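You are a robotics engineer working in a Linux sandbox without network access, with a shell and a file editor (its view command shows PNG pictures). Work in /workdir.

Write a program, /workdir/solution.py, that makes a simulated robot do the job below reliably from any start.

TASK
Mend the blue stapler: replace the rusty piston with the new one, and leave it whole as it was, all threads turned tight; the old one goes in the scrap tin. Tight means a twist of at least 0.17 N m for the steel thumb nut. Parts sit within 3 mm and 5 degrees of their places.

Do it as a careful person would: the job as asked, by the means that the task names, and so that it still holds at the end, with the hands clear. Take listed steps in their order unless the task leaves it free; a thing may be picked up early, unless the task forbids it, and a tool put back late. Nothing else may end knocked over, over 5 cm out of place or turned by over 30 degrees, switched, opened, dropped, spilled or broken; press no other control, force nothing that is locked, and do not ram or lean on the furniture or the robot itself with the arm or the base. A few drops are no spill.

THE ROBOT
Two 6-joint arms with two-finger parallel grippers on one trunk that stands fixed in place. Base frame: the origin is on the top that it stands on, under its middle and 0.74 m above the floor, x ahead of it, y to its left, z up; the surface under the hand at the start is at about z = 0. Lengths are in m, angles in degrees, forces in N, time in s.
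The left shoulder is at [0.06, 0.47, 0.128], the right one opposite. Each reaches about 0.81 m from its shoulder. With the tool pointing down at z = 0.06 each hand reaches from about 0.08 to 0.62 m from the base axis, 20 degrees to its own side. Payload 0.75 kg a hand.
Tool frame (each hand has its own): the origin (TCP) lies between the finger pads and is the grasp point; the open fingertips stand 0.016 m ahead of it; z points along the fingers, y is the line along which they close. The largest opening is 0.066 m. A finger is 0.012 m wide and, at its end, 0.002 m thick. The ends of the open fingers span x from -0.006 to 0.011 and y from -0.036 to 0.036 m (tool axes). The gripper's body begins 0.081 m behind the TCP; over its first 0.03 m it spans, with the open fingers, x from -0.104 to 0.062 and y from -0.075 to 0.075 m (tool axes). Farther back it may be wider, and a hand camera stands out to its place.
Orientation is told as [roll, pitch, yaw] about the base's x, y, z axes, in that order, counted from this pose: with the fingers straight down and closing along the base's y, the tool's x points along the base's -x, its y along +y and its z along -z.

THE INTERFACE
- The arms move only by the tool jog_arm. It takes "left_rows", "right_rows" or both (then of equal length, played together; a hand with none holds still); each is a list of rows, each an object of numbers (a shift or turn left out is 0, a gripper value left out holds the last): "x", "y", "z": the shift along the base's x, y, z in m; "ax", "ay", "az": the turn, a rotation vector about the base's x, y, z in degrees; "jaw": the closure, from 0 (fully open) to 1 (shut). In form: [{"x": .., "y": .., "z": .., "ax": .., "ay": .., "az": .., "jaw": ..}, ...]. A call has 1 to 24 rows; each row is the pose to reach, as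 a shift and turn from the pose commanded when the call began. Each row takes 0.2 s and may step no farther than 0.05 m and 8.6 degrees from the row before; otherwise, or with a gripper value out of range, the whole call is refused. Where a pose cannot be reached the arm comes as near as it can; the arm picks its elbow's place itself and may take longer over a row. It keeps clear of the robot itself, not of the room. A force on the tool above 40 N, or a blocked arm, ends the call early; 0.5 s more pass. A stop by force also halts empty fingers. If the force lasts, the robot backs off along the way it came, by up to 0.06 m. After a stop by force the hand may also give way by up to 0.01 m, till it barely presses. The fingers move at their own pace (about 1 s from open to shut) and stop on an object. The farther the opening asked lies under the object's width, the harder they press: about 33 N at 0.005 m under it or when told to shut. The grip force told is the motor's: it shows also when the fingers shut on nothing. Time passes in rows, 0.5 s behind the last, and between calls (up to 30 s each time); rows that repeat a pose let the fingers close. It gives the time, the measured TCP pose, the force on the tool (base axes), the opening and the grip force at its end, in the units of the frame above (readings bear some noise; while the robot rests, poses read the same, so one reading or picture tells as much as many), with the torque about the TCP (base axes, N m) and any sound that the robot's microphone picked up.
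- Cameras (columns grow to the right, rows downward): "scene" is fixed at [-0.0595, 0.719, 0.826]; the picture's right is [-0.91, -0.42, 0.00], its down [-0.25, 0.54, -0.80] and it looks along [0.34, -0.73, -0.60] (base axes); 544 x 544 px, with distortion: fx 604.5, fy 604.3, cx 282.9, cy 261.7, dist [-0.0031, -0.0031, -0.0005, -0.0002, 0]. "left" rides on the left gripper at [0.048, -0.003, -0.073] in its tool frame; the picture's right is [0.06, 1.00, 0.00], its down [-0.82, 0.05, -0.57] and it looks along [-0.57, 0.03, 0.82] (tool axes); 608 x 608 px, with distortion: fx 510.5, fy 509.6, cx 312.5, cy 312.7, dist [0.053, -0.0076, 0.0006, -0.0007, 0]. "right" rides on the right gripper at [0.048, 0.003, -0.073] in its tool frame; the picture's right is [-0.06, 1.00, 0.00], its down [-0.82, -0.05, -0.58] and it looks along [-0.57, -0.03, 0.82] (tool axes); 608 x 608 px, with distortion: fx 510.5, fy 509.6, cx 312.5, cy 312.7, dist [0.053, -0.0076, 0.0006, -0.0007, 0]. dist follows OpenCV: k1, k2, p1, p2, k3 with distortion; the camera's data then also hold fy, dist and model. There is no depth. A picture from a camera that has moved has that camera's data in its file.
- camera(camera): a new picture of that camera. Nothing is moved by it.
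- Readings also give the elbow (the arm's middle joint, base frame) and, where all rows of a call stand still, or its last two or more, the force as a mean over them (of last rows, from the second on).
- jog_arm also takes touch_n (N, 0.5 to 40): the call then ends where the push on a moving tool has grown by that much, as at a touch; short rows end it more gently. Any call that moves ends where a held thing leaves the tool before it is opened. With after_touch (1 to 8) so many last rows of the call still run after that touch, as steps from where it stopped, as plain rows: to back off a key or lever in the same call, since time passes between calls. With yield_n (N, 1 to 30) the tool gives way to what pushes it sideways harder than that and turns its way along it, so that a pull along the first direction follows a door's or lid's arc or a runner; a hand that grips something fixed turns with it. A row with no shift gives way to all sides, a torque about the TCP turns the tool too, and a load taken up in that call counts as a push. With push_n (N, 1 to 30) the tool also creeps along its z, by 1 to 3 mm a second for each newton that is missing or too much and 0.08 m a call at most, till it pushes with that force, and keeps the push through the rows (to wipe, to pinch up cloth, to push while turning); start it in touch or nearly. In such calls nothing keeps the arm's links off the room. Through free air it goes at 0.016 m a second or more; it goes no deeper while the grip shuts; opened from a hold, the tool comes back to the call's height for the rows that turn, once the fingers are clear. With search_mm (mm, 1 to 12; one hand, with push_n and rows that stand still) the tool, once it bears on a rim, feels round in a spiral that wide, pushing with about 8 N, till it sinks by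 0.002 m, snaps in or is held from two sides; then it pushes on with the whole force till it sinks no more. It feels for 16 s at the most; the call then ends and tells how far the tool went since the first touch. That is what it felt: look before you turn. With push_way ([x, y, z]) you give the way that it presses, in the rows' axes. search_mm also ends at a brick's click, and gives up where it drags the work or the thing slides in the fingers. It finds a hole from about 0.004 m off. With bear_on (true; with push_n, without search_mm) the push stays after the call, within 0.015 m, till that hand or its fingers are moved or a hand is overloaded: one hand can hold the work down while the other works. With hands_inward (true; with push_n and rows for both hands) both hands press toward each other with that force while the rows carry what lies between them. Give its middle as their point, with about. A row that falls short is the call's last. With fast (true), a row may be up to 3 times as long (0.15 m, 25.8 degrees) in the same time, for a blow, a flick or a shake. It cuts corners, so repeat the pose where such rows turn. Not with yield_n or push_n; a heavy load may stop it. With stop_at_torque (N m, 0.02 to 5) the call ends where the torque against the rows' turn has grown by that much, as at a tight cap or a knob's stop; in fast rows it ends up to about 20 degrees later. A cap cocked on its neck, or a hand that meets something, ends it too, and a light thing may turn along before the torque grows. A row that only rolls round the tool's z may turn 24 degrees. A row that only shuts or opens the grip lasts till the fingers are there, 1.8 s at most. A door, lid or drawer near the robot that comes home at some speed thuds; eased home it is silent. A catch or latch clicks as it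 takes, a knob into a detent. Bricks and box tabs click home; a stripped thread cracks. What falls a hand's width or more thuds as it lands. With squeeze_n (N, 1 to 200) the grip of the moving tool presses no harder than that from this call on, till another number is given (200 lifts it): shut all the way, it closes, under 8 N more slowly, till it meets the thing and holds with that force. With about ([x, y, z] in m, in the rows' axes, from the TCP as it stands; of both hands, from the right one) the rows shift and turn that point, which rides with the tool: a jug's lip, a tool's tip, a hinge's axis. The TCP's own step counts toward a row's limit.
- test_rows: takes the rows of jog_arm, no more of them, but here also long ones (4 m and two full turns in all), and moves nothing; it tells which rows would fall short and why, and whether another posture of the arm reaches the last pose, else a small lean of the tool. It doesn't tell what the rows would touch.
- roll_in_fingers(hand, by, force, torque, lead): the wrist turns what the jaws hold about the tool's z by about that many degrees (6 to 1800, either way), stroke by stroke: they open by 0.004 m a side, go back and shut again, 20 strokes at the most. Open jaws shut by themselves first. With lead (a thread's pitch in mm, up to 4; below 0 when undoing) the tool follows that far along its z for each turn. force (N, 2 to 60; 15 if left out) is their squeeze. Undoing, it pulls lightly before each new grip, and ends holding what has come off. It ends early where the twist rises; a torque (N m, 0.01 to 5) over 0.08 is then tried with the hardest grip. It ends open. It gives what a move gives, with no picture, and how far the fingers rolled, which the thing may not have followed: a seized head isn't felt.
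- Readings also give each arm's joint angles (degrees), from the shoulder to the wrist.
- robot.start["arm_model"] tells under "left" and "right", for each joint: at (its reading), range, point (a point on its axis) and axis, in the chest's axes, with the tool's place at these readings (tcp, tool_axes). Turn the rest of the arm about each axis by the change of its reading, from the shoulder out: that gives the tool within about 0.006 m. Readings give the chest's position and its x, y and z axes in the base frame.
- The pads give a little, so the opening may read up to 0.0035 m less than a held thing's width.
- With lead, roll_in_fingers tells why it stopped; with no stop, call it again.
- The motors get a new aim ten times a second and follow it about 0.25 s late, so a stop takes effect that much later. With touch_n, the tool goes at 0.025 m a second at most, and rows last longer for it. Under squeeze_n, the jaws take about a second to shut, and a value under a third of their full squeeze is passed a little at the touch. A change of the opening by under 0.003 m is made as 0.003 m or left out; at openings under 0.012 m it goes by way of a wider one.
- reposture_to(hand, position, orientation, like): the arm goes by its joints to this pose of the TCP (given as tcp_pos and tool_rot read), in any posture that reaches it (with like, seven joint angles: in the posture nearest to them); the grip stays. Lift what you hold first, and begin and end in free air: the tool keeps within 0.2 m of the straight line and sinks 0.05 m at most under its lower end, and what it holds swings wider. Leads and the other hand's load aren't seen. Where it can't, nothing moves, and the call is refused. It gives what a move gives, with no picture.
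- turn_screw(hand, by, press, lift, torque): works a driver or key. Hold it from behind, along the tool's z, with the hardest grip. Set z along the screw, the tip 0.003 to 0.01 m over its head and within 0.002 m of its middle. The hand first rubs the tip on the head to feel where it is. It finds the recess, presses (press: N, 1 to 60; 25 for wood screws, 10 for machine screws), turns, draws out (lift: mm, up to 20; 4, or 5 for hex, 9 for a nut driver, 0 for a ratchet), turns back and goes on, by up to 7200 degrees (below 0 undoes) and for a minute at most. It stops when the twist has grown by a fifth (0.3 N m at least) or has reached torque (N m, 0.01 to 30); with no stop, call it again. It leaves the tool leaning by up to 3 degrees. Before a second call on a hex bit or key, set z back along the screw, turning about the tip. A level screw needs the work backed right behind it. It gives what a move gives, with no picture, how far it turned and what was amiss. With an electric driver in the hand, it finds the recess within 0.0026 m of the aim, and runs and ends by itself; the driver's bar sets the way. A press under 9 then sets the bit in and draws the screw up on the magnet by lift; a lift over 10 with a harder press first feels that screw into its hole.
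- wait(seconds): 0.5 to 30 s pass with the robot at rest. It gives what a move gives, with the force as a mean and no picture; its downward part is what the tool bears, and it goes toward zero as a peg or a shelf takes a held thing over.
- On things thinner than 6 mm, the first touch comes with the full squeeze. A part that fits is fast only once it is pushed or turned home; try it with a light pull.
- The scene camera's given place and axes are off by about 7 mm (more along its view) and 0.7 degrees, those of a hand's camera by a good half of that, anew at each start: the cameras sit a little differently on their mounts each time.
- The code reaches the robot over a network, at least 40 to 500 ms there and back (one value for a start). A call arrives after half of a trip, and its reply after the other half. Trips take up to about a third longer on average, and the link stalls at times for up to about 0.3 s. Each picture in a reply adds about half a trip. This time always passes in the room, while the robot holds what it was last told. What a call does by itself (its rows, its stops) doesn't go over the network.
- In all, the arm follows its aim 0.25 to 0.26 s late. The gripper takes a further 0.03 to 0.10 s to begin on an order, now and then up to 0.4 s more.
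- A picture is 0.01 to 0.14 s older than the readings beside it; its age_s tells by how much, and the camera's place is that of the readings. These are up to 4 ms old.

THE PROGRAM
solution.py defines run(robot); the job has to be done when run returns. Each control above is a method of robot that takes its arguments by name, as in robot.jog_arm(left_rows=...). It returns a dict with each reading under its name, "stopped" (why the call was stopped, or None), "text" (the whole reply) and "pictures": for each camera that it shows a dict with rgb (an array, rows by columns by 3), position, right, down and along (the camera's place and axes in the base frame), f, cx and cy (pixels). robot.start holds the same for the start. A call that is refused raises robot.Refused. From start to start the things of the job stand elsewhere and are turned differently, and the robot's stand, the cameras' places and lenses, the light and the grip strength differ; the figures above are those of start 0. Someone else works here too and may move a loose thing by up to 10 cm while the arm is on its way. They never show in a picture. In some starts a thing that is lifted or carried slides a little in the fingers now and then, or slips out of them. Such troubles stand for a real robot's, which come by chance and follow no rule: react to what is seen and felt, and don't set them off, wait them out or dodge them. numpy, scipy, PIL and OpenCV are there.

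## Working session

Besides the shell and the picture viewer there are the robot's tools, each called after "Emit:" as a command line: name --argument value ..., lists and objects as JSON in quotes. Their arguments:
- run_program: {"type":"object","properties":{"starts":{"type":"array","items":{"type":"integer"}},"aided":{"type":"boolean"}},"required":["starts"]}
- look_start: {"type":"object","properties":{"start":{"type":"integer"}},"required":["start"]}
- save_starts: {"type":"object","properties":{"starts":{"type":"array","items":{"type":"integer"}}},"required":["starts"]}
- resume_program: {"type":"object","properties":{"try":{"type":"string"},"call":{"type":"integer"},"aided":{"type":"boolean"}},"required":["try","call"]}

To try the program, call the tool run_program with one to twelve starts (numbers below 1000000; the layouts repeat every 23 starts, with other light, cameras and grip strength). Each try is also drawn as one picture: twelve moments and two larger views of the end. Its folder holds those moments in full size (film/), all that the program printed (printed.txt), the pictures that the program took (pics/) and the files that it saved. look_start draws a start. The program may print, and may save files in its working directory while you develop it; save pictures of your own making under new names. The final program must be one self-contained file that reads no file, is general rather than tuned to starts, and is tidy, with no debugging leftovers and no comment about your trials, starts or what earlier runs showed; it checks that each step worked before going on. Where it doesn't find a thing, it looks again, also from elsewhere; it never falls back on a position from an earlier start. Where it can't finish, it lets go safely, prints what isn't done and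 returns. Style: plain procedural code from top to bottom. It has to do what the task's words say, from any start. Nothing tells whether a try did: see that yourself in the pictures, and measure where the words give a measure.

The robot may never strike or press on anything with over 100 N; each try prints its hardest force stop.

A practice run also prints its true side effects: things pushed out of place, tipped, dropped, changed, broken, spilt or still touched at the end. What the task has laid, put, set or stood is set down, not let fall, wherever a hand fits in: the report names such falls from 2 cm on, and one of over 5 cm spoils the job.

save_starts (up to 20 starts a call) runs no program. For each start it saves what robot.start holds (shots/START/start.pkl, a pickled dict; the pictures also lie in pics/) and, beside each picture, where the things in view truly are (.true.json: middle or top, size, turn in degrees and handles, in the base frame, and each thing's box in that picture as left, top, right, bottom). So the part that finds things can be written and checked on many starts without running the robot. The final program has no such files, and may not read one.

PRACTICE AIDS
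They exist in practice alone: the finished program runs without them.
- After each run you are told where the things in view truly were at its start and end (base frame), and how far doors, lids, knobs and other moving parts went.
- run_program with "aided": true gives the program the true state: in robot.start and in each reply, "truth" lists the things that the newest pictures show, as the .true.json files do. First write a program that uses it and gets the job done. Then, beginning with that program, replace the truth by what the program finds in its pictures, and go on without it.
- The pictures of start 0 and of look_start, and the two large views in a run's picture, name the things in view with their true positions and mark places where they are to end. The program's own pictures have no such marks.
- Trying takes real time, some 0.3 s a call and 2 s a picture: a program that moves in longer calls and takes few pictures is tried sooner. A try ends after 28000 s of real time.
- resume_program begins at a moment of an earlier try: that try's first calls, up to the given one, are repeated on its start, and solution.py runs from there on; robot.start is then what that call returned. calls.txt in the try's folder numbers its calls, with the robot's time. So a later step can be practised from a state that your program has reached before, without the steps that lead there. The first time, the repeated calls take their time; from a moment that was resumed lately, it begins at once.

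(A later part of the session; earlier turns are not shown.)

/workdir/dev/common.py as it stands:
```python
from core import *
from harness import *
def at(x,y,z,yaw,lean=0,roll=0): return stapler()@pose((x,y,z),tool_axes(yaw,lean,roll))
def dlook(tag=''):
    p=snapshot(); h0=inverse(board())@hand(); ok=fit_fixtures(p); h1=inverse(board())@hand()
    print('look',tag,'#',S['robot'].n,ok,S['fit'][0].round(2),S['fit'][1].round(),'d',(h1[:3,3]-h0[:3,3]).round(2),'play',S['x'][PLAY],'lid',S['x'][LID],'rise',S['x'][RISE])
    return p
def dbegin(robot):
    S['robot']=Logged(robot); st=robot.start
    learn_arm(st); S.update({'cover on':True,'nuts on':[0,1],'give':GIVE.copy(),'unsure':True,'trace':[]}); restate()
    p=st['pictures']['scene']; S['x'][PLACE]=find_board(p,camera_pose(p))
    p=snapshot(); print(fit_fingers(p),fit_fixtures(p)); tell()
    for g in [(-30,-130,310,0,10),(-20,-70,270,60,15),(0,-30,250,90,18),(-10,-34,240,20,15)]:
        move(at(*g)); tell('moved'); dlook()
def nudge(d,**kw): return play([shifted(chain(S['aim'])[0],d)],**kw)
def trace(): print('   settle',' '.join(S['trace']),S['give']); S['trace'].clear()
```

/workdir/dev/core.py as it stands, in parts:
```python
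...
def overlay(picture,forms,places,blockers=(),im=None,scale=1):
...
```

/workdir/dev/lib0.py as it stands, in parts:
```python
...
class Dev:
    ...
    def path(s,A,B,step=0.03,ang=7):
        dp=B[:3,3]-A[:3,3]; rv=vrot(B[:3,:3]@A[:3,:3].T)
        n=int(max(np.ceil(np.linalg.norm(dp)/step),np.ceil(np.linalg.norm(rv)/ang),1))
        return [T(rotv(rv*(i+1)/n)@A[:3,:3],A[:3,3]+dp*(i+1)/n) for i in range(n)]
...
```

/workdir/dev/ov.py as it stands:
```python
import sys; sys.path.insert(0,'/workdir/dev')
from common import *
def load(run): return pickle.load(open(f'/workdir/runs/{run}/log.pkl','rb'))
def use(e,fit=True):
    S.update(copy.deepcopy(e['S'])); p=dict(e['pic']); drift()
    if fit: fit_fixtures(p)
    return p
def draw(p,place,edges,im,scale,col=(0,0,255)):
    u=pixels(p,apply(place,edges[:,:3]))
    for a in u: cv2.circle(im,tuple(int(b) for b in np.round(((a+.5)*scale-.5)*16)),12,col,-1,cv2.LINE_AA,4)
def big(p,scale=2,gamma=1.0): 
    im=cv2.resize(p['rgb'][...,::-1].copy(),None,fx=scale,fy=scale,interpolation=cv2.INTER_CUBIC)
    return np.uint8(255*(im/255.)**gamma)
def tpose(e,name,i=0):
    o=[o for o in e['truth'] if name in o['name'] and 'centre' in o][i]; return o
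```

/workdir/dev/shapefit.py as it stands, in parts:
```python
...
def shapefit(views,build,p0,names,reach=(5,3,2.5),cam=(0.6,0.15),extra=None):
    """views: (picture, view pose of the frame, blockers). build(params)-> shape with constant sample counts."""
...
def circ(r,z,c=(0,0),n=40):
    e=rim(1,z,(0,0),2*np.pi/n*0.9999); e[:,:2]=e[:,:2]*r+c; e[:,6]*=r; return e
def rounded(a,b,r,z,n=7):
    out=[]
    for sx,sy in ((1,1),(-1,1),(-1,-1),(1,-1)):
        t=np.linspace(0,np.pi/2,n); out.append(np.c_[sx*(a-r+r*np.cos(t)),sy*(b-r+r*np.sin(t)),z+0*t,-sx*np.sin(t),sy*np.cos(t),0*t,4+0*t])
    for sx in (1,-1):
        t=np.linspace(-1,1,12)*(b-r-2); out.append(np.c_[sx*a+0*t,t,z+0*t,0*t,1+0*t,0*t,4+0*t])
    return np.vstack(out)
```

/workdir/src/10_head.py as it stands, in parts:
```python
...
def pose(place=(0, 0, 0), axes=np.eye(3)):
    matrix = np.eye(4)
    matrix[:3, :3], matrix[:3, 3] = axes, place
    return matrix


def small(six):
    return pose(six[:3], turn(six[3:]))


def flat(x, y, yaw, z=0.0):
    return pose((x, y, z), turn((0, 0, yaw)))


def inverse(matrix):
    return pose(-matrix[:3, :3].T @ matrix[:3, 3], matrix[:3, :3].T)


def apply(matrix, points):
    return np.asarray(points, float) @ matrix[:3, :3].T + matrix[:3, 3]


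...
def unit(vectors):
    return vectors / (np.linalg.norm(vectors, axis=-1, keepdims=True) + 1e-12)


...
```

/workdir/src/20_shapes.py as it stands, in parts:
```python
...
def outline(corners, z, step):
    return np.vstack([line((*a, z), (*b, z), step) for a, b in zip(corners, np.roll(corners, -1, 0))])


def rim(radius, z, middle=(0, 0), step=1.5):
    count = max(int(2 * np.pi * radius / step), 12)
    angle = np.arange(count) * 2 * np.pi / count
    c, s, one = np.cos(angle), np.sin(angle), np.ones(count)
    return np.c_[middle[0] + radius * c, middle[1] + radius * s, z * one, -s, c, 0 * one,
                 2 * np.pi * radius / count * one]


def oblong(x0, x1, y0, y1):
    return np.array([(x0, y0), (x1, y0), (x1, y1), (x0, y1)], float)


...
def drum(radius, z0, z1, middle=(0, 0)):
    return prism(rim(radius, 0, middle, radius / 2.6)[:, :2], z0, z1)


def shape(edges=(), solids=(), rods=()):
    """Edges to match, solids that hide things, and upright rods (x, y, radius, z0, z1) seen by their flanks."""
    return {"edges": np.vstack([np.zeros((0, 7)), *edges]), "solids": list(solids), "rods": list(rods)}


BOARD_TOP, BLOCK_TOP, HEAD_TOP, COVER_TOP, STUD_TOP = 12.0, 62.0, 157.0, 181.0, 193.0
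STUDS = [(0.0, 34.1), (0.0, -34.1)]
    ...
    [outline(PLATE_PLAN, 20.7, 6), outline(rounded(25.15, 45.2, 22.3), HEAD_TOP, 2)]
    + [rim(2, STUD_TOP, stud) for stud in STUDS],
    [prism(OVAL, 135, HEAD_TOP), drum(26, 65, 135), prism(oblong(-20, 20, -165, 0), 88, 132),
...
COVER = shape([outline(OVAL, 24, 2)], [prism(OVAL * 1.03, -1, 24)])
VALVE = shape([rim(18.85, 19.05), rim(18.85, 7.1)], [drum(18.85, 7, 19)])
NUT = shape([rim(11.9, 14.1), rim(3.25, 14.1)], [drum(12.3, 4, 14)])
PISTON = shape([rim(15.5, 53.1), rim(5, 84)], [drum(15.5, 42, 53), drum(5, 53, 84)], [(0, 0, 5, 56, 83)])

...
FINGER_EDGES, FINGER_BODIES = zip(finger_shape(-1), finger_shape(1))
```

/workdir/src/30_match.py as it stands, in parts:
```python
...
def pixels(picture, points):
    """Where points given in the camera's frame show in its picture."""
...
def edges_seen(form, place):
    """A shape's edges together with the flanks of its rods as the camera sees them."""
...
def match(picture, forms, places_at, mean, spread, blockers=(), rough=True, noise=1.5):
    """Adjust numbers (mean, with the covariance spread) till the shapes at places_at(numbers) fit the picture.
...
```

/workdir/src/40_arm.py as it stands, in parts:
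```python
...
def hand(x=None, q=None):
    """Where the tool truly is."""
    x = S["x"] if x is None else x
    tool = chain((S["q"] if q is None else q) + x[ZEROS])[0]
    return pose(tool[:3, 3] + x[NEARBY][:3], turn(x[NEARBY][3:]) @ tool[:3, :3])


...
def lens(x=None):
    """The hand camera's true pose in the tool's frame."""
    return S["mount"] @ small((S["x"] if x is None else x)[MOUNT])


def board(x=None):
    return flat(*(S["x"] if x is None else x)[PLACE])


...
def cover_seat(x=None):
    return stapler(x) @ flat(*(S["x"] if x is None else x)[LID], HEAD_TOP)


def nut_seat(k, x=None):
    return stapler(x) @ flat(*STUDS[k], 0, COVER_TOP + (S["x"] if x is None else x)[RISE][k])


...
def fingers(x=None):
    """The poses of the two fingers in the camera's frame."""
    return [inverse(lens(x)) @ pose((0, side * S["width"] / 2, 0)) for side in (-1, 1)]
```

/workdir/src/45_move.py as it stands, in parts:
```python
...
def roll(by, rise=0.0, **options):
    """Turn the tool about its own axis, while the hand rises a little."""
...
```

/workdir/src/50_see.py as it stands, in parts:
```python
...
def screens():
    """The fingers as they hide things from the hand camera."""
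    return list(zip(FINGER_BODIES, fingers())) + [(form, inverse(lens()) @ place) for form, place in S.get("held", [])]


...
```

View /workdir/tmp/a.png

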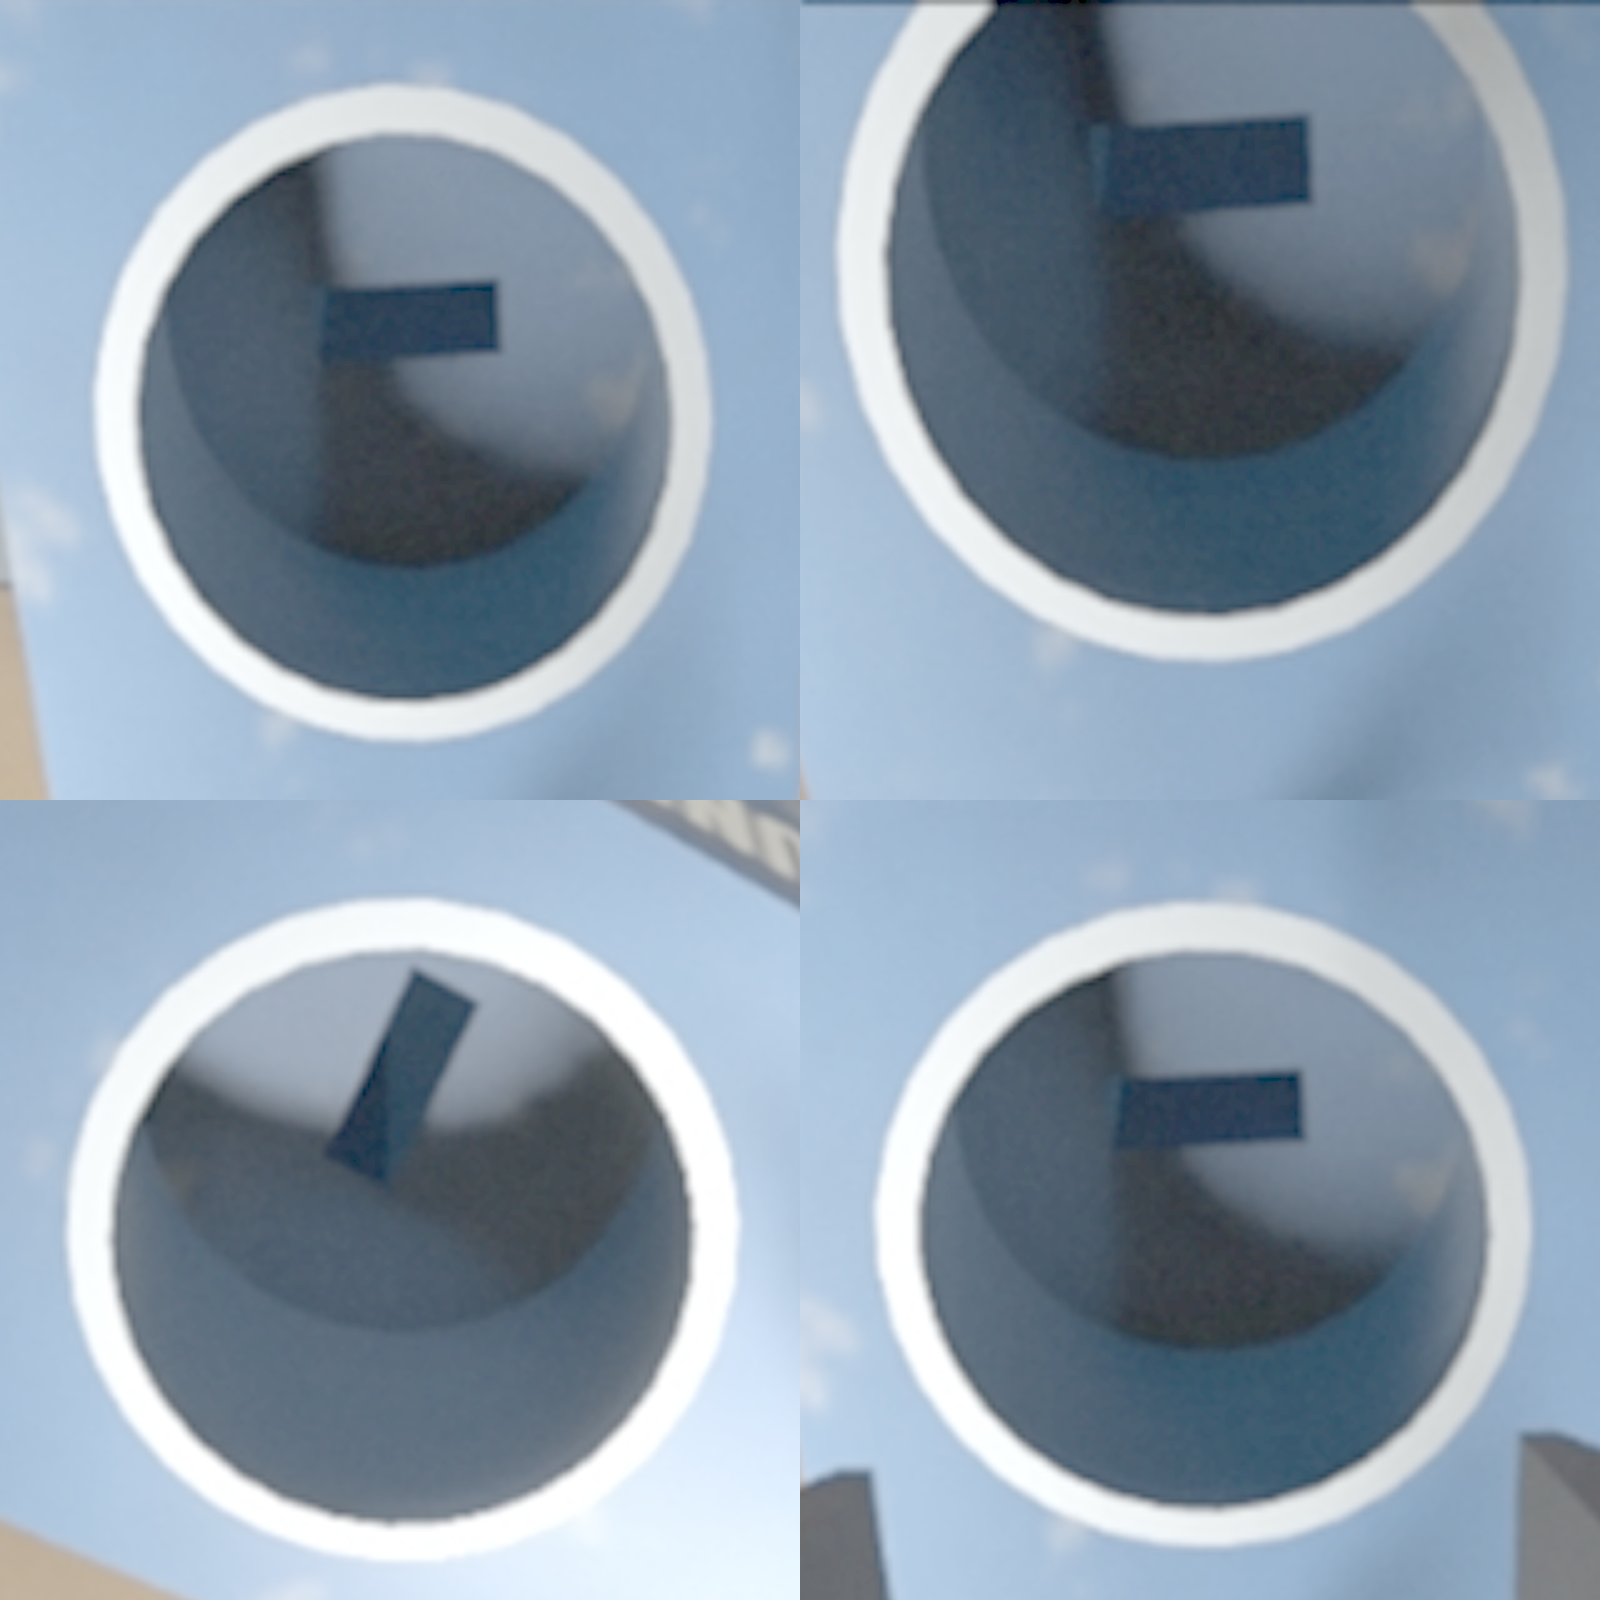

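```bash
cd /workdir; python3 - <<'E'
import sys; sys.path.insert(0,'/workdir/dev')
from shapefit import *
LL=load('020_start0')
def V(ns,frame):
    out=[]
    for e in LL:
        if e['n'] in ns: p=use(e); out.append((p,eye()@frame(),screens()))
    return out
def rect(x0,x1,y0,y1,z,n=8):
    c=oblong(x0,x1,y0,y1); out=[]
    for a,b in zip(c,np.roll(c,-1,0)):
        t=(np.arange(n)[:,None]+1)/(n+1); d=unit(b-a); out.append(np.c_[a+t*(b-a),np.full(n,z),np.tile([*d,0,2],(n,1))])
    return np.vstack(out)
def build(v):
    r1,r2,zr,sx,sy,zf,cx,cy=v
    return shape([rounded(25.15,45.2,22.3,157),circ(r1,zr),circ(r2,zr),rect(cx-sx,cx+sx,cy-sy,cy+sy,zf)]+[circ(2,193.1,s,14) for s in STUDS])
p,W=shapefit(V((328,331,334,337),stapler),build,[16.3,19,157,6.7,2.6,132,0,0],'r1 r2 zr sx sy zf cx cy')
ims=[]
for e in LL:
    if e['n'] in (302,305,324,321,347,357):
        p=use(e); im=big(p,2,.6); Vw=eye()@board()@flat(-95,-285,0)
        draw(p,Vw,np.vstack([outline(rounded(50,70,8),37,3),outline(rounded(44,64,5),16,3)]),im,2,(0,255,0)); ims.append(cv2.resize(im,None,fx=.6,fy=.6,interpolation=cv2.INTER_AREA))
print([e['n'] for e in LL])
ims+= [ims[0]*0]*(6-len(ims))
cv2.imwrite('tmp/a.png',np.vstack([np.hstack(ims[:3]),np.hstack(ims[3:6])]))
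E
```

```text
r1=16.25±0.03 r2=18.59±0.03 zr=157.06±0.12 sx=6.13±0.07 sy=2.32±0.04 zf=132.42±0.44 cx=-0.17±0.08 cy=-0.10±0.12 rms 0.11
[[ 0.   -0.1   0.06  0.01 -0.   -0.01]
 [ 0.03 -0.14  0.12  0.   -0.01 -0.  ]
 [ 0.06  0.08 -0.06  0.04 -0.01  0.01]
 [ 0.06 -0.02  0.01  0.   -0.03  0.03]]Traceback (most recent call last):
  File "<stdin>", line 22, in <module>
TypeError: rounded() missing 1 required positional argument: 'z'
```

View /workdir/tmp/a.png

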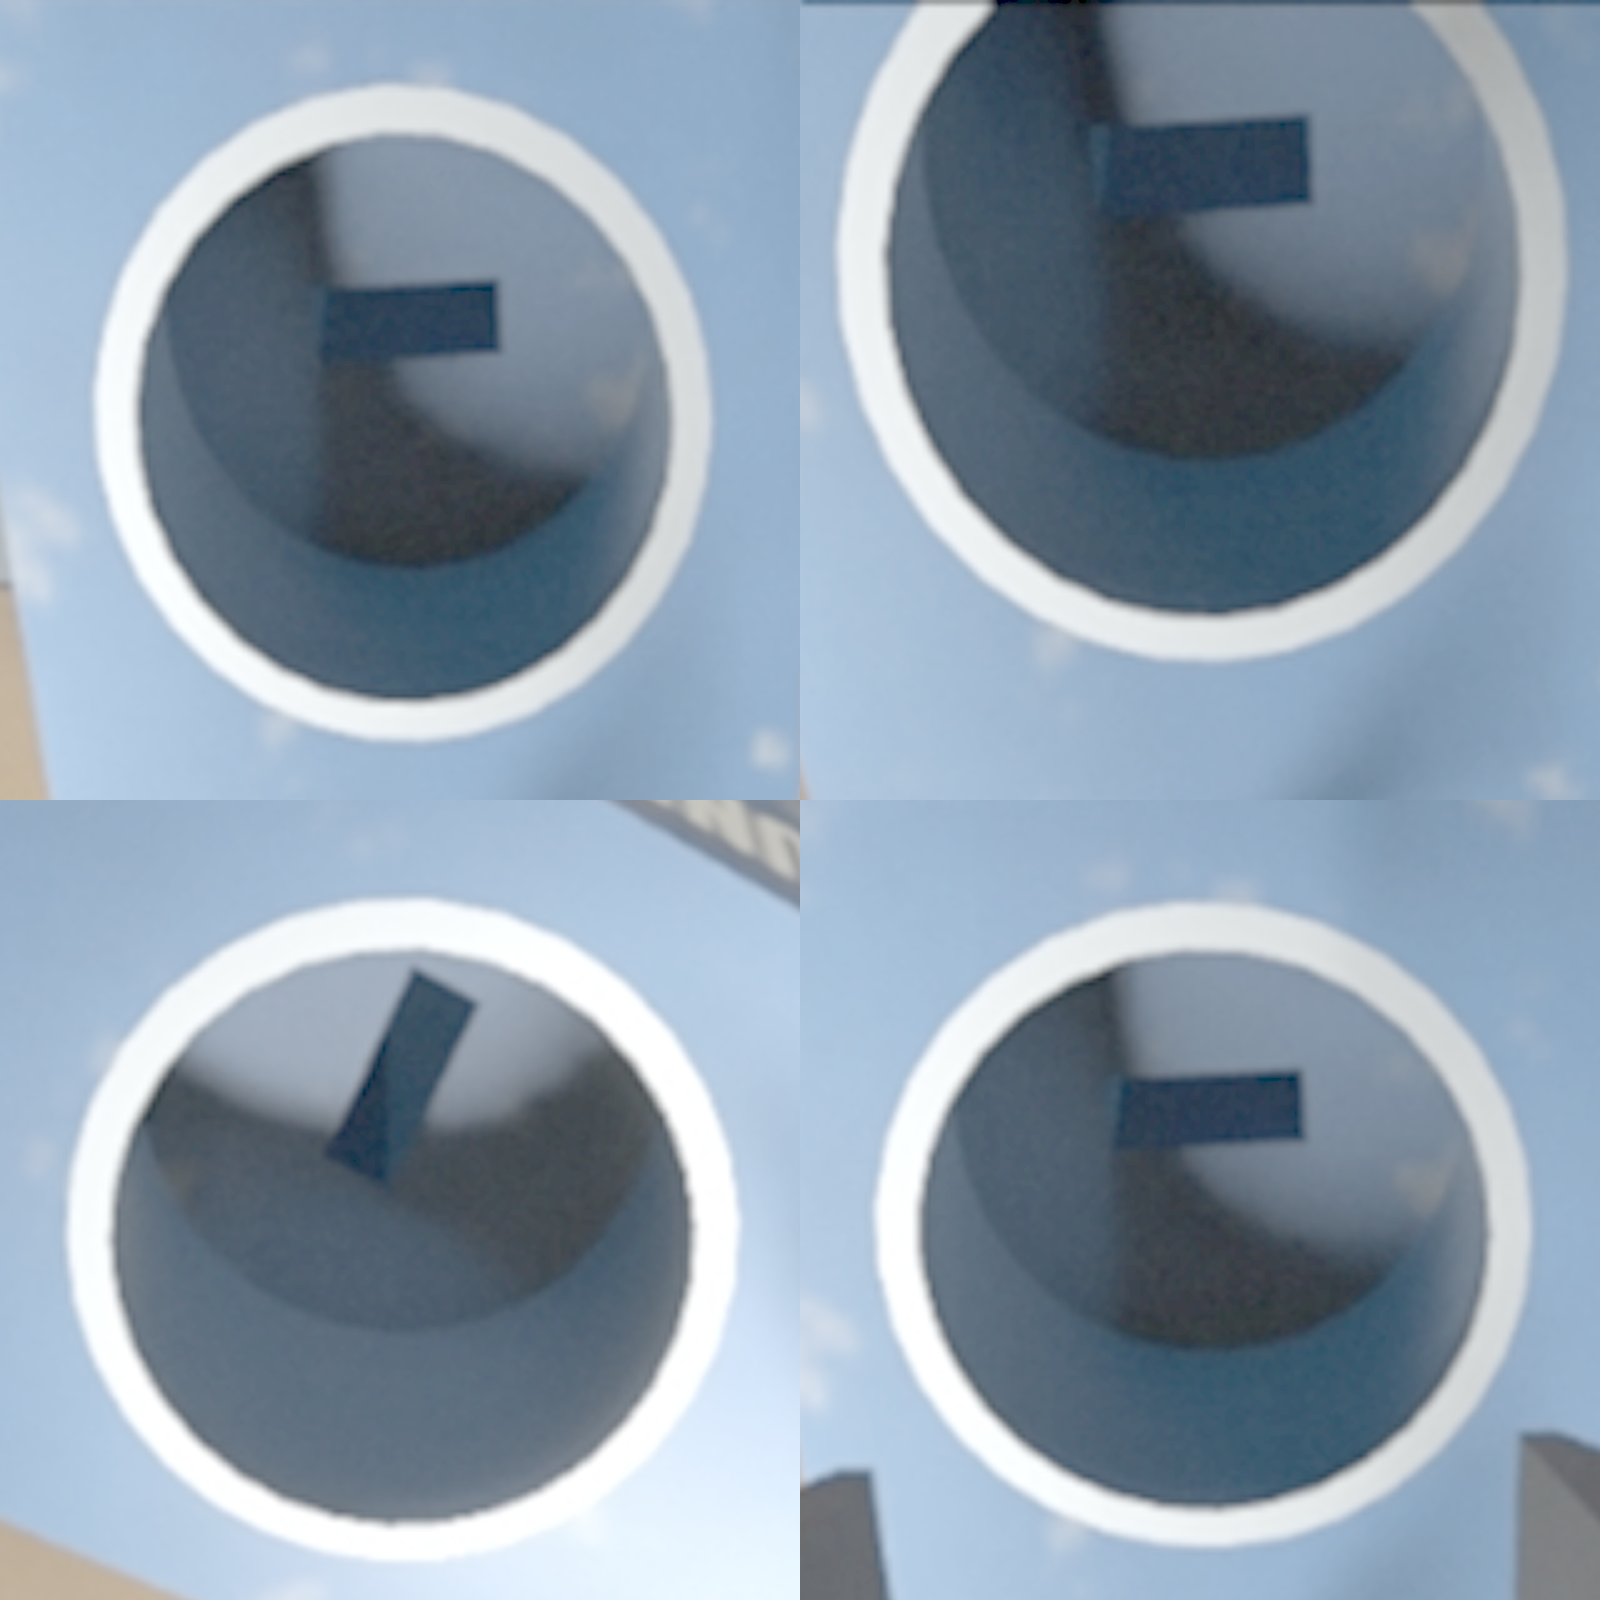

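```bash
cd /workdir; sed -i 's/def rounded(a,b,r,z,n=7)/def rrect(a,b,r,z,n=7)/' dev/shapefit.py; python3 - <<'E'
import sys; sys.path.insert(0,'/workdir/dev')
from shapefit import *
LL=load('020_start0'); print([e['n'] for e in LL])
ims=[]
for e in LL:
    if e['n'] in (302,324,347):
        p=use(e); im=big(p,2,.6); Vw=eye()@board()@flat(-95,-285,0)
        draw(p,Vw,np.vstack([outline(rounded(50,70,8),37,3),outline(rounded(44,64,5),16,3)]),im,2,(0,255,0)); ims.append(im[:700,200:1216][:, :800] if e['n']!=347 else im[:700,416:])
views=[]
for e in LL:
    if e['n'] in (341,344,347,353): p=use(e); views.append((p,eye()@board()@flat(40,-259,0,20),screens()))
def build(v):
    r1,z1,r2,z2,r3,cx,cy=v; c=(cx,cy)
    return shape([circ(r1,z1,c),circ(r2,z2,c,16)],[drum(15.4,42,z1-.1,c),drum(4.9,53,z2-.1,c)],[(cx,cy,r3,57,82)])
pp,W=shapefit(views,build,[15.5,53.1,5,84,5,0,0],'r1 z1 r2 z2 r3 cx cy',cam=(.3,.1))
ims2=[]
for (p,_,_),w in list(zip(views,W))[1:]:
    im=big(p,5,.7); draw(p,w,edges_seen(build(pp),w),im,5); draw(p,w,rim(15.5,42),im,5,(255,0,0)); c=(pixels(p,apply(w,(0,0,60)))*5).astype(int); ims2.append(im[max(c[1]-450,0):,c[0]-400:c[0]+400][:900])
cv2.imwrite('tmp/a.png',np.vstack([np.hstack(ims),np.hstack(ims2)]))
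E
```

```text
[244, 253, 257, 259, 263, 268, 271, 275, 278, 281, 288, 292, 295, 296, 299, 302, 305, 309, 312, 315, 318, 321, 324, 328, 331, 334, 337, 341, 344, 347, 353, 357, 362, 363]
r1=15.59±0.05 z1=53.47±0.41 r2=5.02±0.04 z2=84.45±0.33 r3=5.93±0.03 cx=-0.10±0.15 cy=-0.11±0.16 rms 0.16
[[-0.02 -0.01 -0.05  0.   -0.01 -0.  ]
 [-0.02 -0.02  0.07  0.   -0.02 -0.  ]
 [ 0.02 -0.01 -0.03 -0.   -0.01  0.  ]
 [ 0.02  0.03  0.02 -0.02 -0.01 -0.  ]]
```

View /workdir/tmp/a.png

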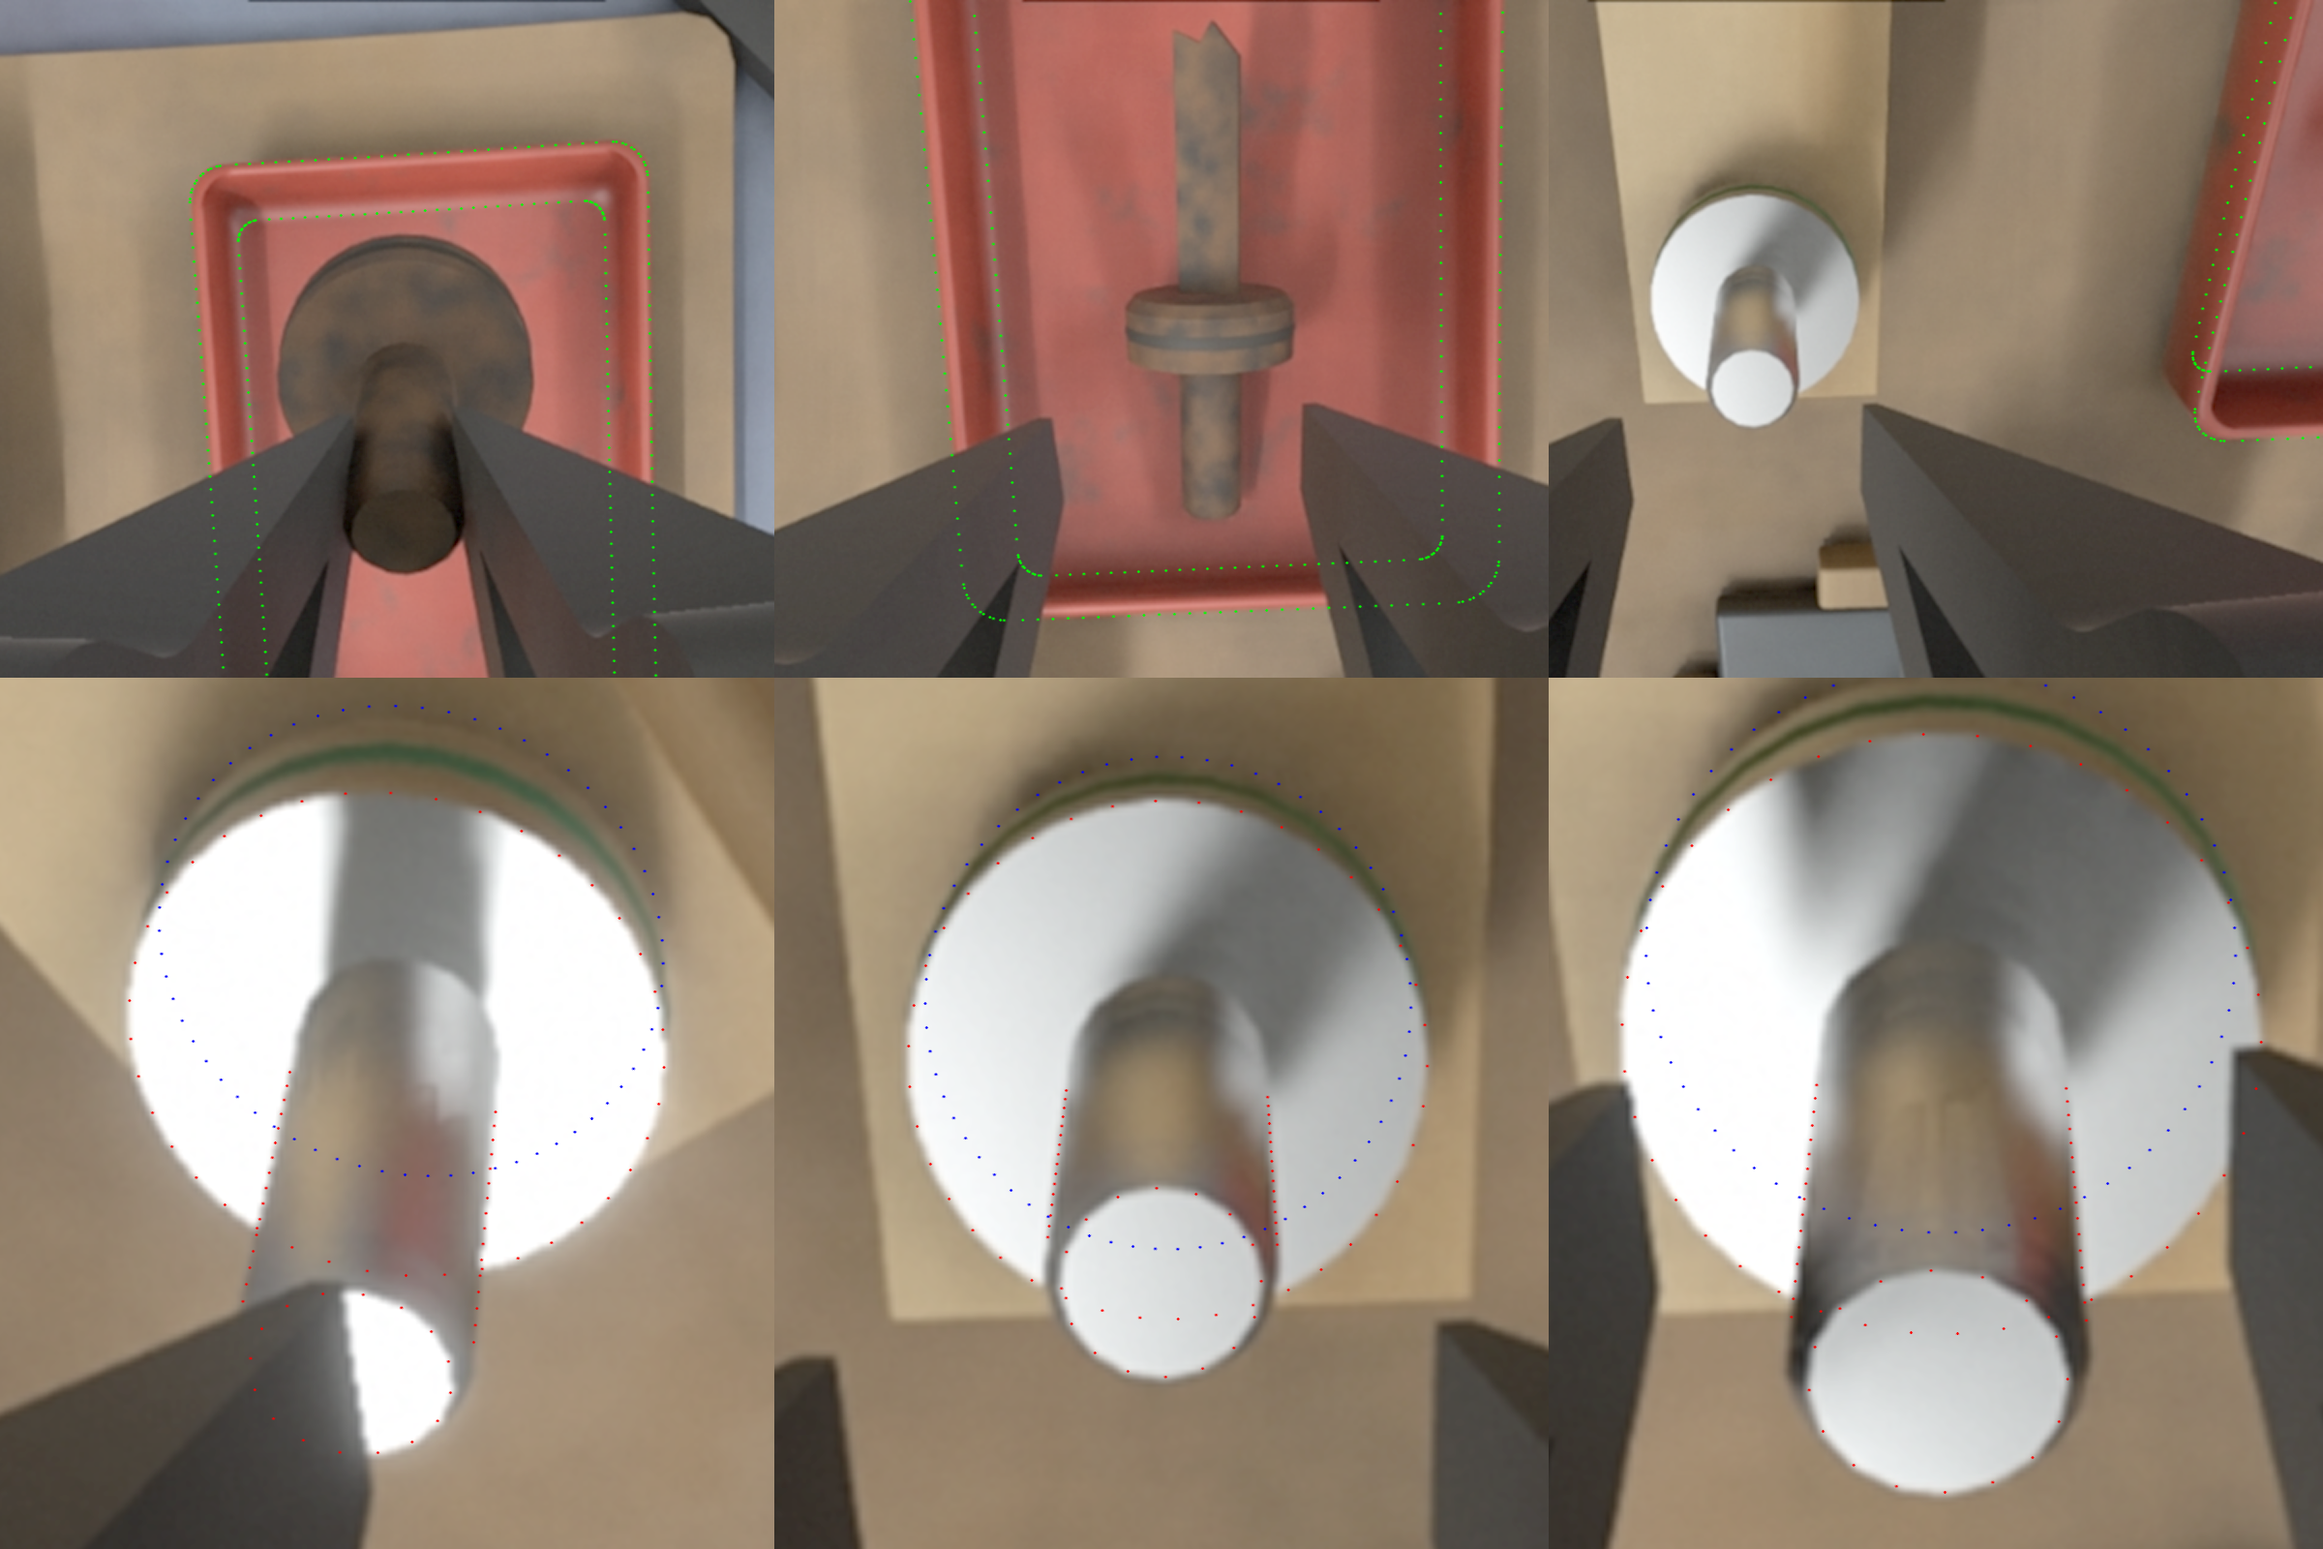

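```bash
cd /workdir; python3 - <<'E'
p='/workdir/src/20_shapes.py'; s=open(p).read()
s=s.replace("PISTON = shape([rim(15.5, 53.1), rim(5, 84)], [drum(15.5, 42, 53), drum(5, 53, 84)], [(0, 0, 5, 56, 83)])",
"PISTON = shape([rim(15.55, 53.2), rim(5, 84.1, step=1)], [drum(15.5, 42, 53), drum(5.9, 53, 83.5)], [(0, 0, 5.93, 56, 82)])\nTIN = shape([outline(rounded(49.5, 69.5, 7), 25, 4)])")
s=s.replace("    + [rim(2, STUD_TOP, stud) for stud in STUDS],","    + [rim(2, STUD_TOP, stud) for stud in STUDS] + [rim(16.25, HEAD_TOP), rim(18.6, HEAD_TOP)],")
s=s.replace("VALVE = shape([rim(18.85, 19.05), rim(18.85, 7.1)], [drum(18.85, 7, 19)])","VALVE = shape([rim(18.85, 19.05), rim(6.7, 19.05)], [drum(19.3, 6, 19)])")
open(p,'w').write(s)
E
cat > dev/t_held.py <<'E'
import sys; sys.path.insert(0,'/workdir/dev')
from ov import *
PAD=pose((0,0,10))
def fit_held(p,form,held,sd=(2.5,.5,2.5,.7,5,1)):
    f=lambda n:[inverse(lens())@PAD@small(n)@inverse(PAD)@held]
    n,sp,share,am=match(p,[form],f,np.zeros(6),np.diag(np.square(sd)),list(zip(FINGER_BODIES,fingers())))
    return n,sp,share,am,f(n)
ims=[]
for run,ns,form,ck in (('020_start0',(257,263),VALVE,None),('020_start0',(292,295,299,302,305),PISTON,None),('020_start0',(357,362),PISTON,None),('017_start0',(76,80,83),NUT,'held1'),('019_start0',(186,190,193),NUT,'held0'),('019_start0',(214,217,221,224),COVER,'atcover')):
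    for e in load(run):
        if e['n'] not in ns: continue
        if ck:
            st,_=pickle.load(open(f'/workdir/runs/{run}/ck_{ck}.pkl','rb')); S.update(st)
            held=inverse(hand())@(nut_seat(int(ck[-1])) if form is NUT else cover_seat())
        else: held=e['S']['held'][0][1]
        S['held']=[]
        p=use(e); n,sp,share,am,pl=fit_held(p,form,held)
        W=hand()@lens()@pl[0]
        print(run,e['n'],'n',n,'sd',np.sqrt(np.diag(sp)),share,am,'foot',W[:3,3],'tilt',np.degrees(W[:2,2]))
        ims.append(overlay(p,[form],pl,list(zip(FINGER_BODIES,fingers())),scale=2)[0:900,250:950] if form is COVER else overlay(p,[form],pl,list(zip(FINGER_BODIES,fingers())),scale=3)[200:1100,570:1270])
ims=[cv2.resize(i,None,fx=.5,fy=.5,interpolation=cv2.INTER_AREA) for i in ims]; ims+=[ims[0]*0]*(-len(ims)%5)
cv2.imwrite('/workdir/tmp/a.png',np.vstack([np.hstack(ims[i:i+5]) for i in range(0,len(ims),5)]))
E
python3 dev/t_held.py
```

```text
020_start0 257 n [-0.39 -0.    0.07 -0.34  0.29  0.  ] sd [0.22 0.07 0.38 0.47 0.67 1.  ] [0.85] [88.38] foot [324.95 -33.08 182.  ] tilt [0.13 0.18]
020_start0 263 n [-0.51  0.02 -0.14  0.06 -1.    0.  ] sd [0.21 0.07 0.36 0.47 0.68 1.  ] [0.83] [88.9] foot [ 205.2  -203.69   29.74] tilt [-0.22 -1.61]
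020_start0 292 n [-0.42 -0.36 -0.03 -0.    0.2  -0.07] sd [0.29 0.1  0.59 0.25 0.49 0.99] [0.86] [53.84] foot [325.36 -32.81 129.54] tilt [-0.36 -0.31]
020_start0 295 n [-0.39 -0.35 -0.06  0.03  0.11 -0.07] sd [0.3  0.1  0.59 0.25 0.51 0.99] [0.83] [53.87] foot [325.61 -33.52 176.54] tilt [-0.62 -0.53]
020_start0 299 n [-0.46 -0.36  0.03  0.06  0.18 -0.07] sd [0.28 0.1  0.58 0.25 0.47 0.99] [0.88] [53.81] foot [246.46 -34.63 181.22] tilt [-0.6  -0.83]
020_start0 302 n [ 0.33 -0.28 -0.78 -0.09  2.16 -0.04] sd [0.31 0.1  0.64 0.28 0.54 0.99] [0.76] [56.27] foot [ 229.31 -357.12   98.69] tilt [ 0.1  32.25]
020_start0 305 n [-0.5  -0.36  0.14  0.06  0.37 -0.07] sd [0.29 0.1  0.58 0.25 0.48 0.99] [0.9] [53.74] foot [ 231.11 -352.29   16.41] tilt [-0.58 30.02]
020_start0 357 n [ 0.04 -0.2  -0.38  0.21  0.18 -0.02] sd [0.31 0.08 0.61 0.23 0.49 1.  ] [0.95] [50.9] foot [ 365.03 -293.28   76.07] tilt [-0.36  0.29]
020_start0 362 n [ 0.05 -0.22 -0.37  0.14  0.19 -0.02] sd [0.31 0.08 0.61 0.23 0.5  1.  ] [0.95] [50.91] foot [324.99 -28.65 167.19] tilt [ 0.1  -3.51]
017_start0 76 n [ 0.22  0.17 -1.13  0.1  -0.12 -0.01] sd [0.34 0.07 0.59 0.59 1.07 1.  ] [1.] [55.69] foot [325.52 -68.3  218.98] tilt [-0.18 -0.02]
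017_start0 80 n [ 0.07  0.19 -0.9   0.13 -0.06 -0.02] sd [0.35 0.07 0.6  0.6  1.08 1.  ] [1.] [55.54] foot [ 205.94 -150.49   36.41] tilt [-0.27 -0.19]
017_start0 83 n [ 0.1   0.19 -0.93  0.12 -0.08 -0.02] sd [0.35 0.07 0.59 0.59 1.08 1.  ] [1.] [55.56] foot [ 206.24 -151.23   13.88] tilt [-0.24 -0.2 ]
019_start0 186 n [ 0.45 -0.47 -0.82  0.03 -0.17  0.01] sd [0.38 0.07 0.57 0.57 0.95 1.  ] [1.] [55.12] foot [324.11  -1.25 206.24] tilt [-0.16 -0.46]
019_start0 190 n [ 0.41 -0.41 -1.52  0.15 -4.9   0.01] sd [0.37 0.07 0.54 0.59 1.07 1.  ] [1.] [57.57] foot [ 207.88 -101.87   37.61] tilt [-0.34 -5.25]
019_start0 193 n [ 0.44 -0.41 -1.57  0.17 -4.73  0.  ] sd [0.37 0.07 0.54 0.59 1.07 1.  ] [1.] [57.55] foot [ 207.06 -100.2    12.56] tilt [-0.43 -5.09]
019_start0 214 n [-0.33  0.09  0.35  0.04 -0.47 -0.16] sd [0.05 0.04 0.1  0.37 0.16 0.12] [0.99] [112.51] foot [324.45 -34.45 196.95] tilt [-0.23 -0.6 ]
019_start0 217 n [-0.33  0.09  0.34  0.05 -0.59 -0.16] sd [0.05 0.04 0.1  0.37 0.16 0.12] [0.99] [112.54] foot [321.16 -39.5  198.94] tilt [-0.05 -0.41]
019_start0 221 n [-0.33  0.09  0.33 -0.   -0.54 -0.16] sd [0.05 0.04 0.11 0.37 0.17 0.12] [1.] [112.53] foot [206.16  -9.94  34.41] tilt [-0.09 -0.81]
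019_start0 224 n [-0.3   0.09  0.35 -0.03  0.03 -0.13] sd [0.05 0.04 0.11 0.36 0.16 0.12] [1.] [112.34] foot [206.35 -11.03  11.08] tilt [-0.05 -0.34]
```

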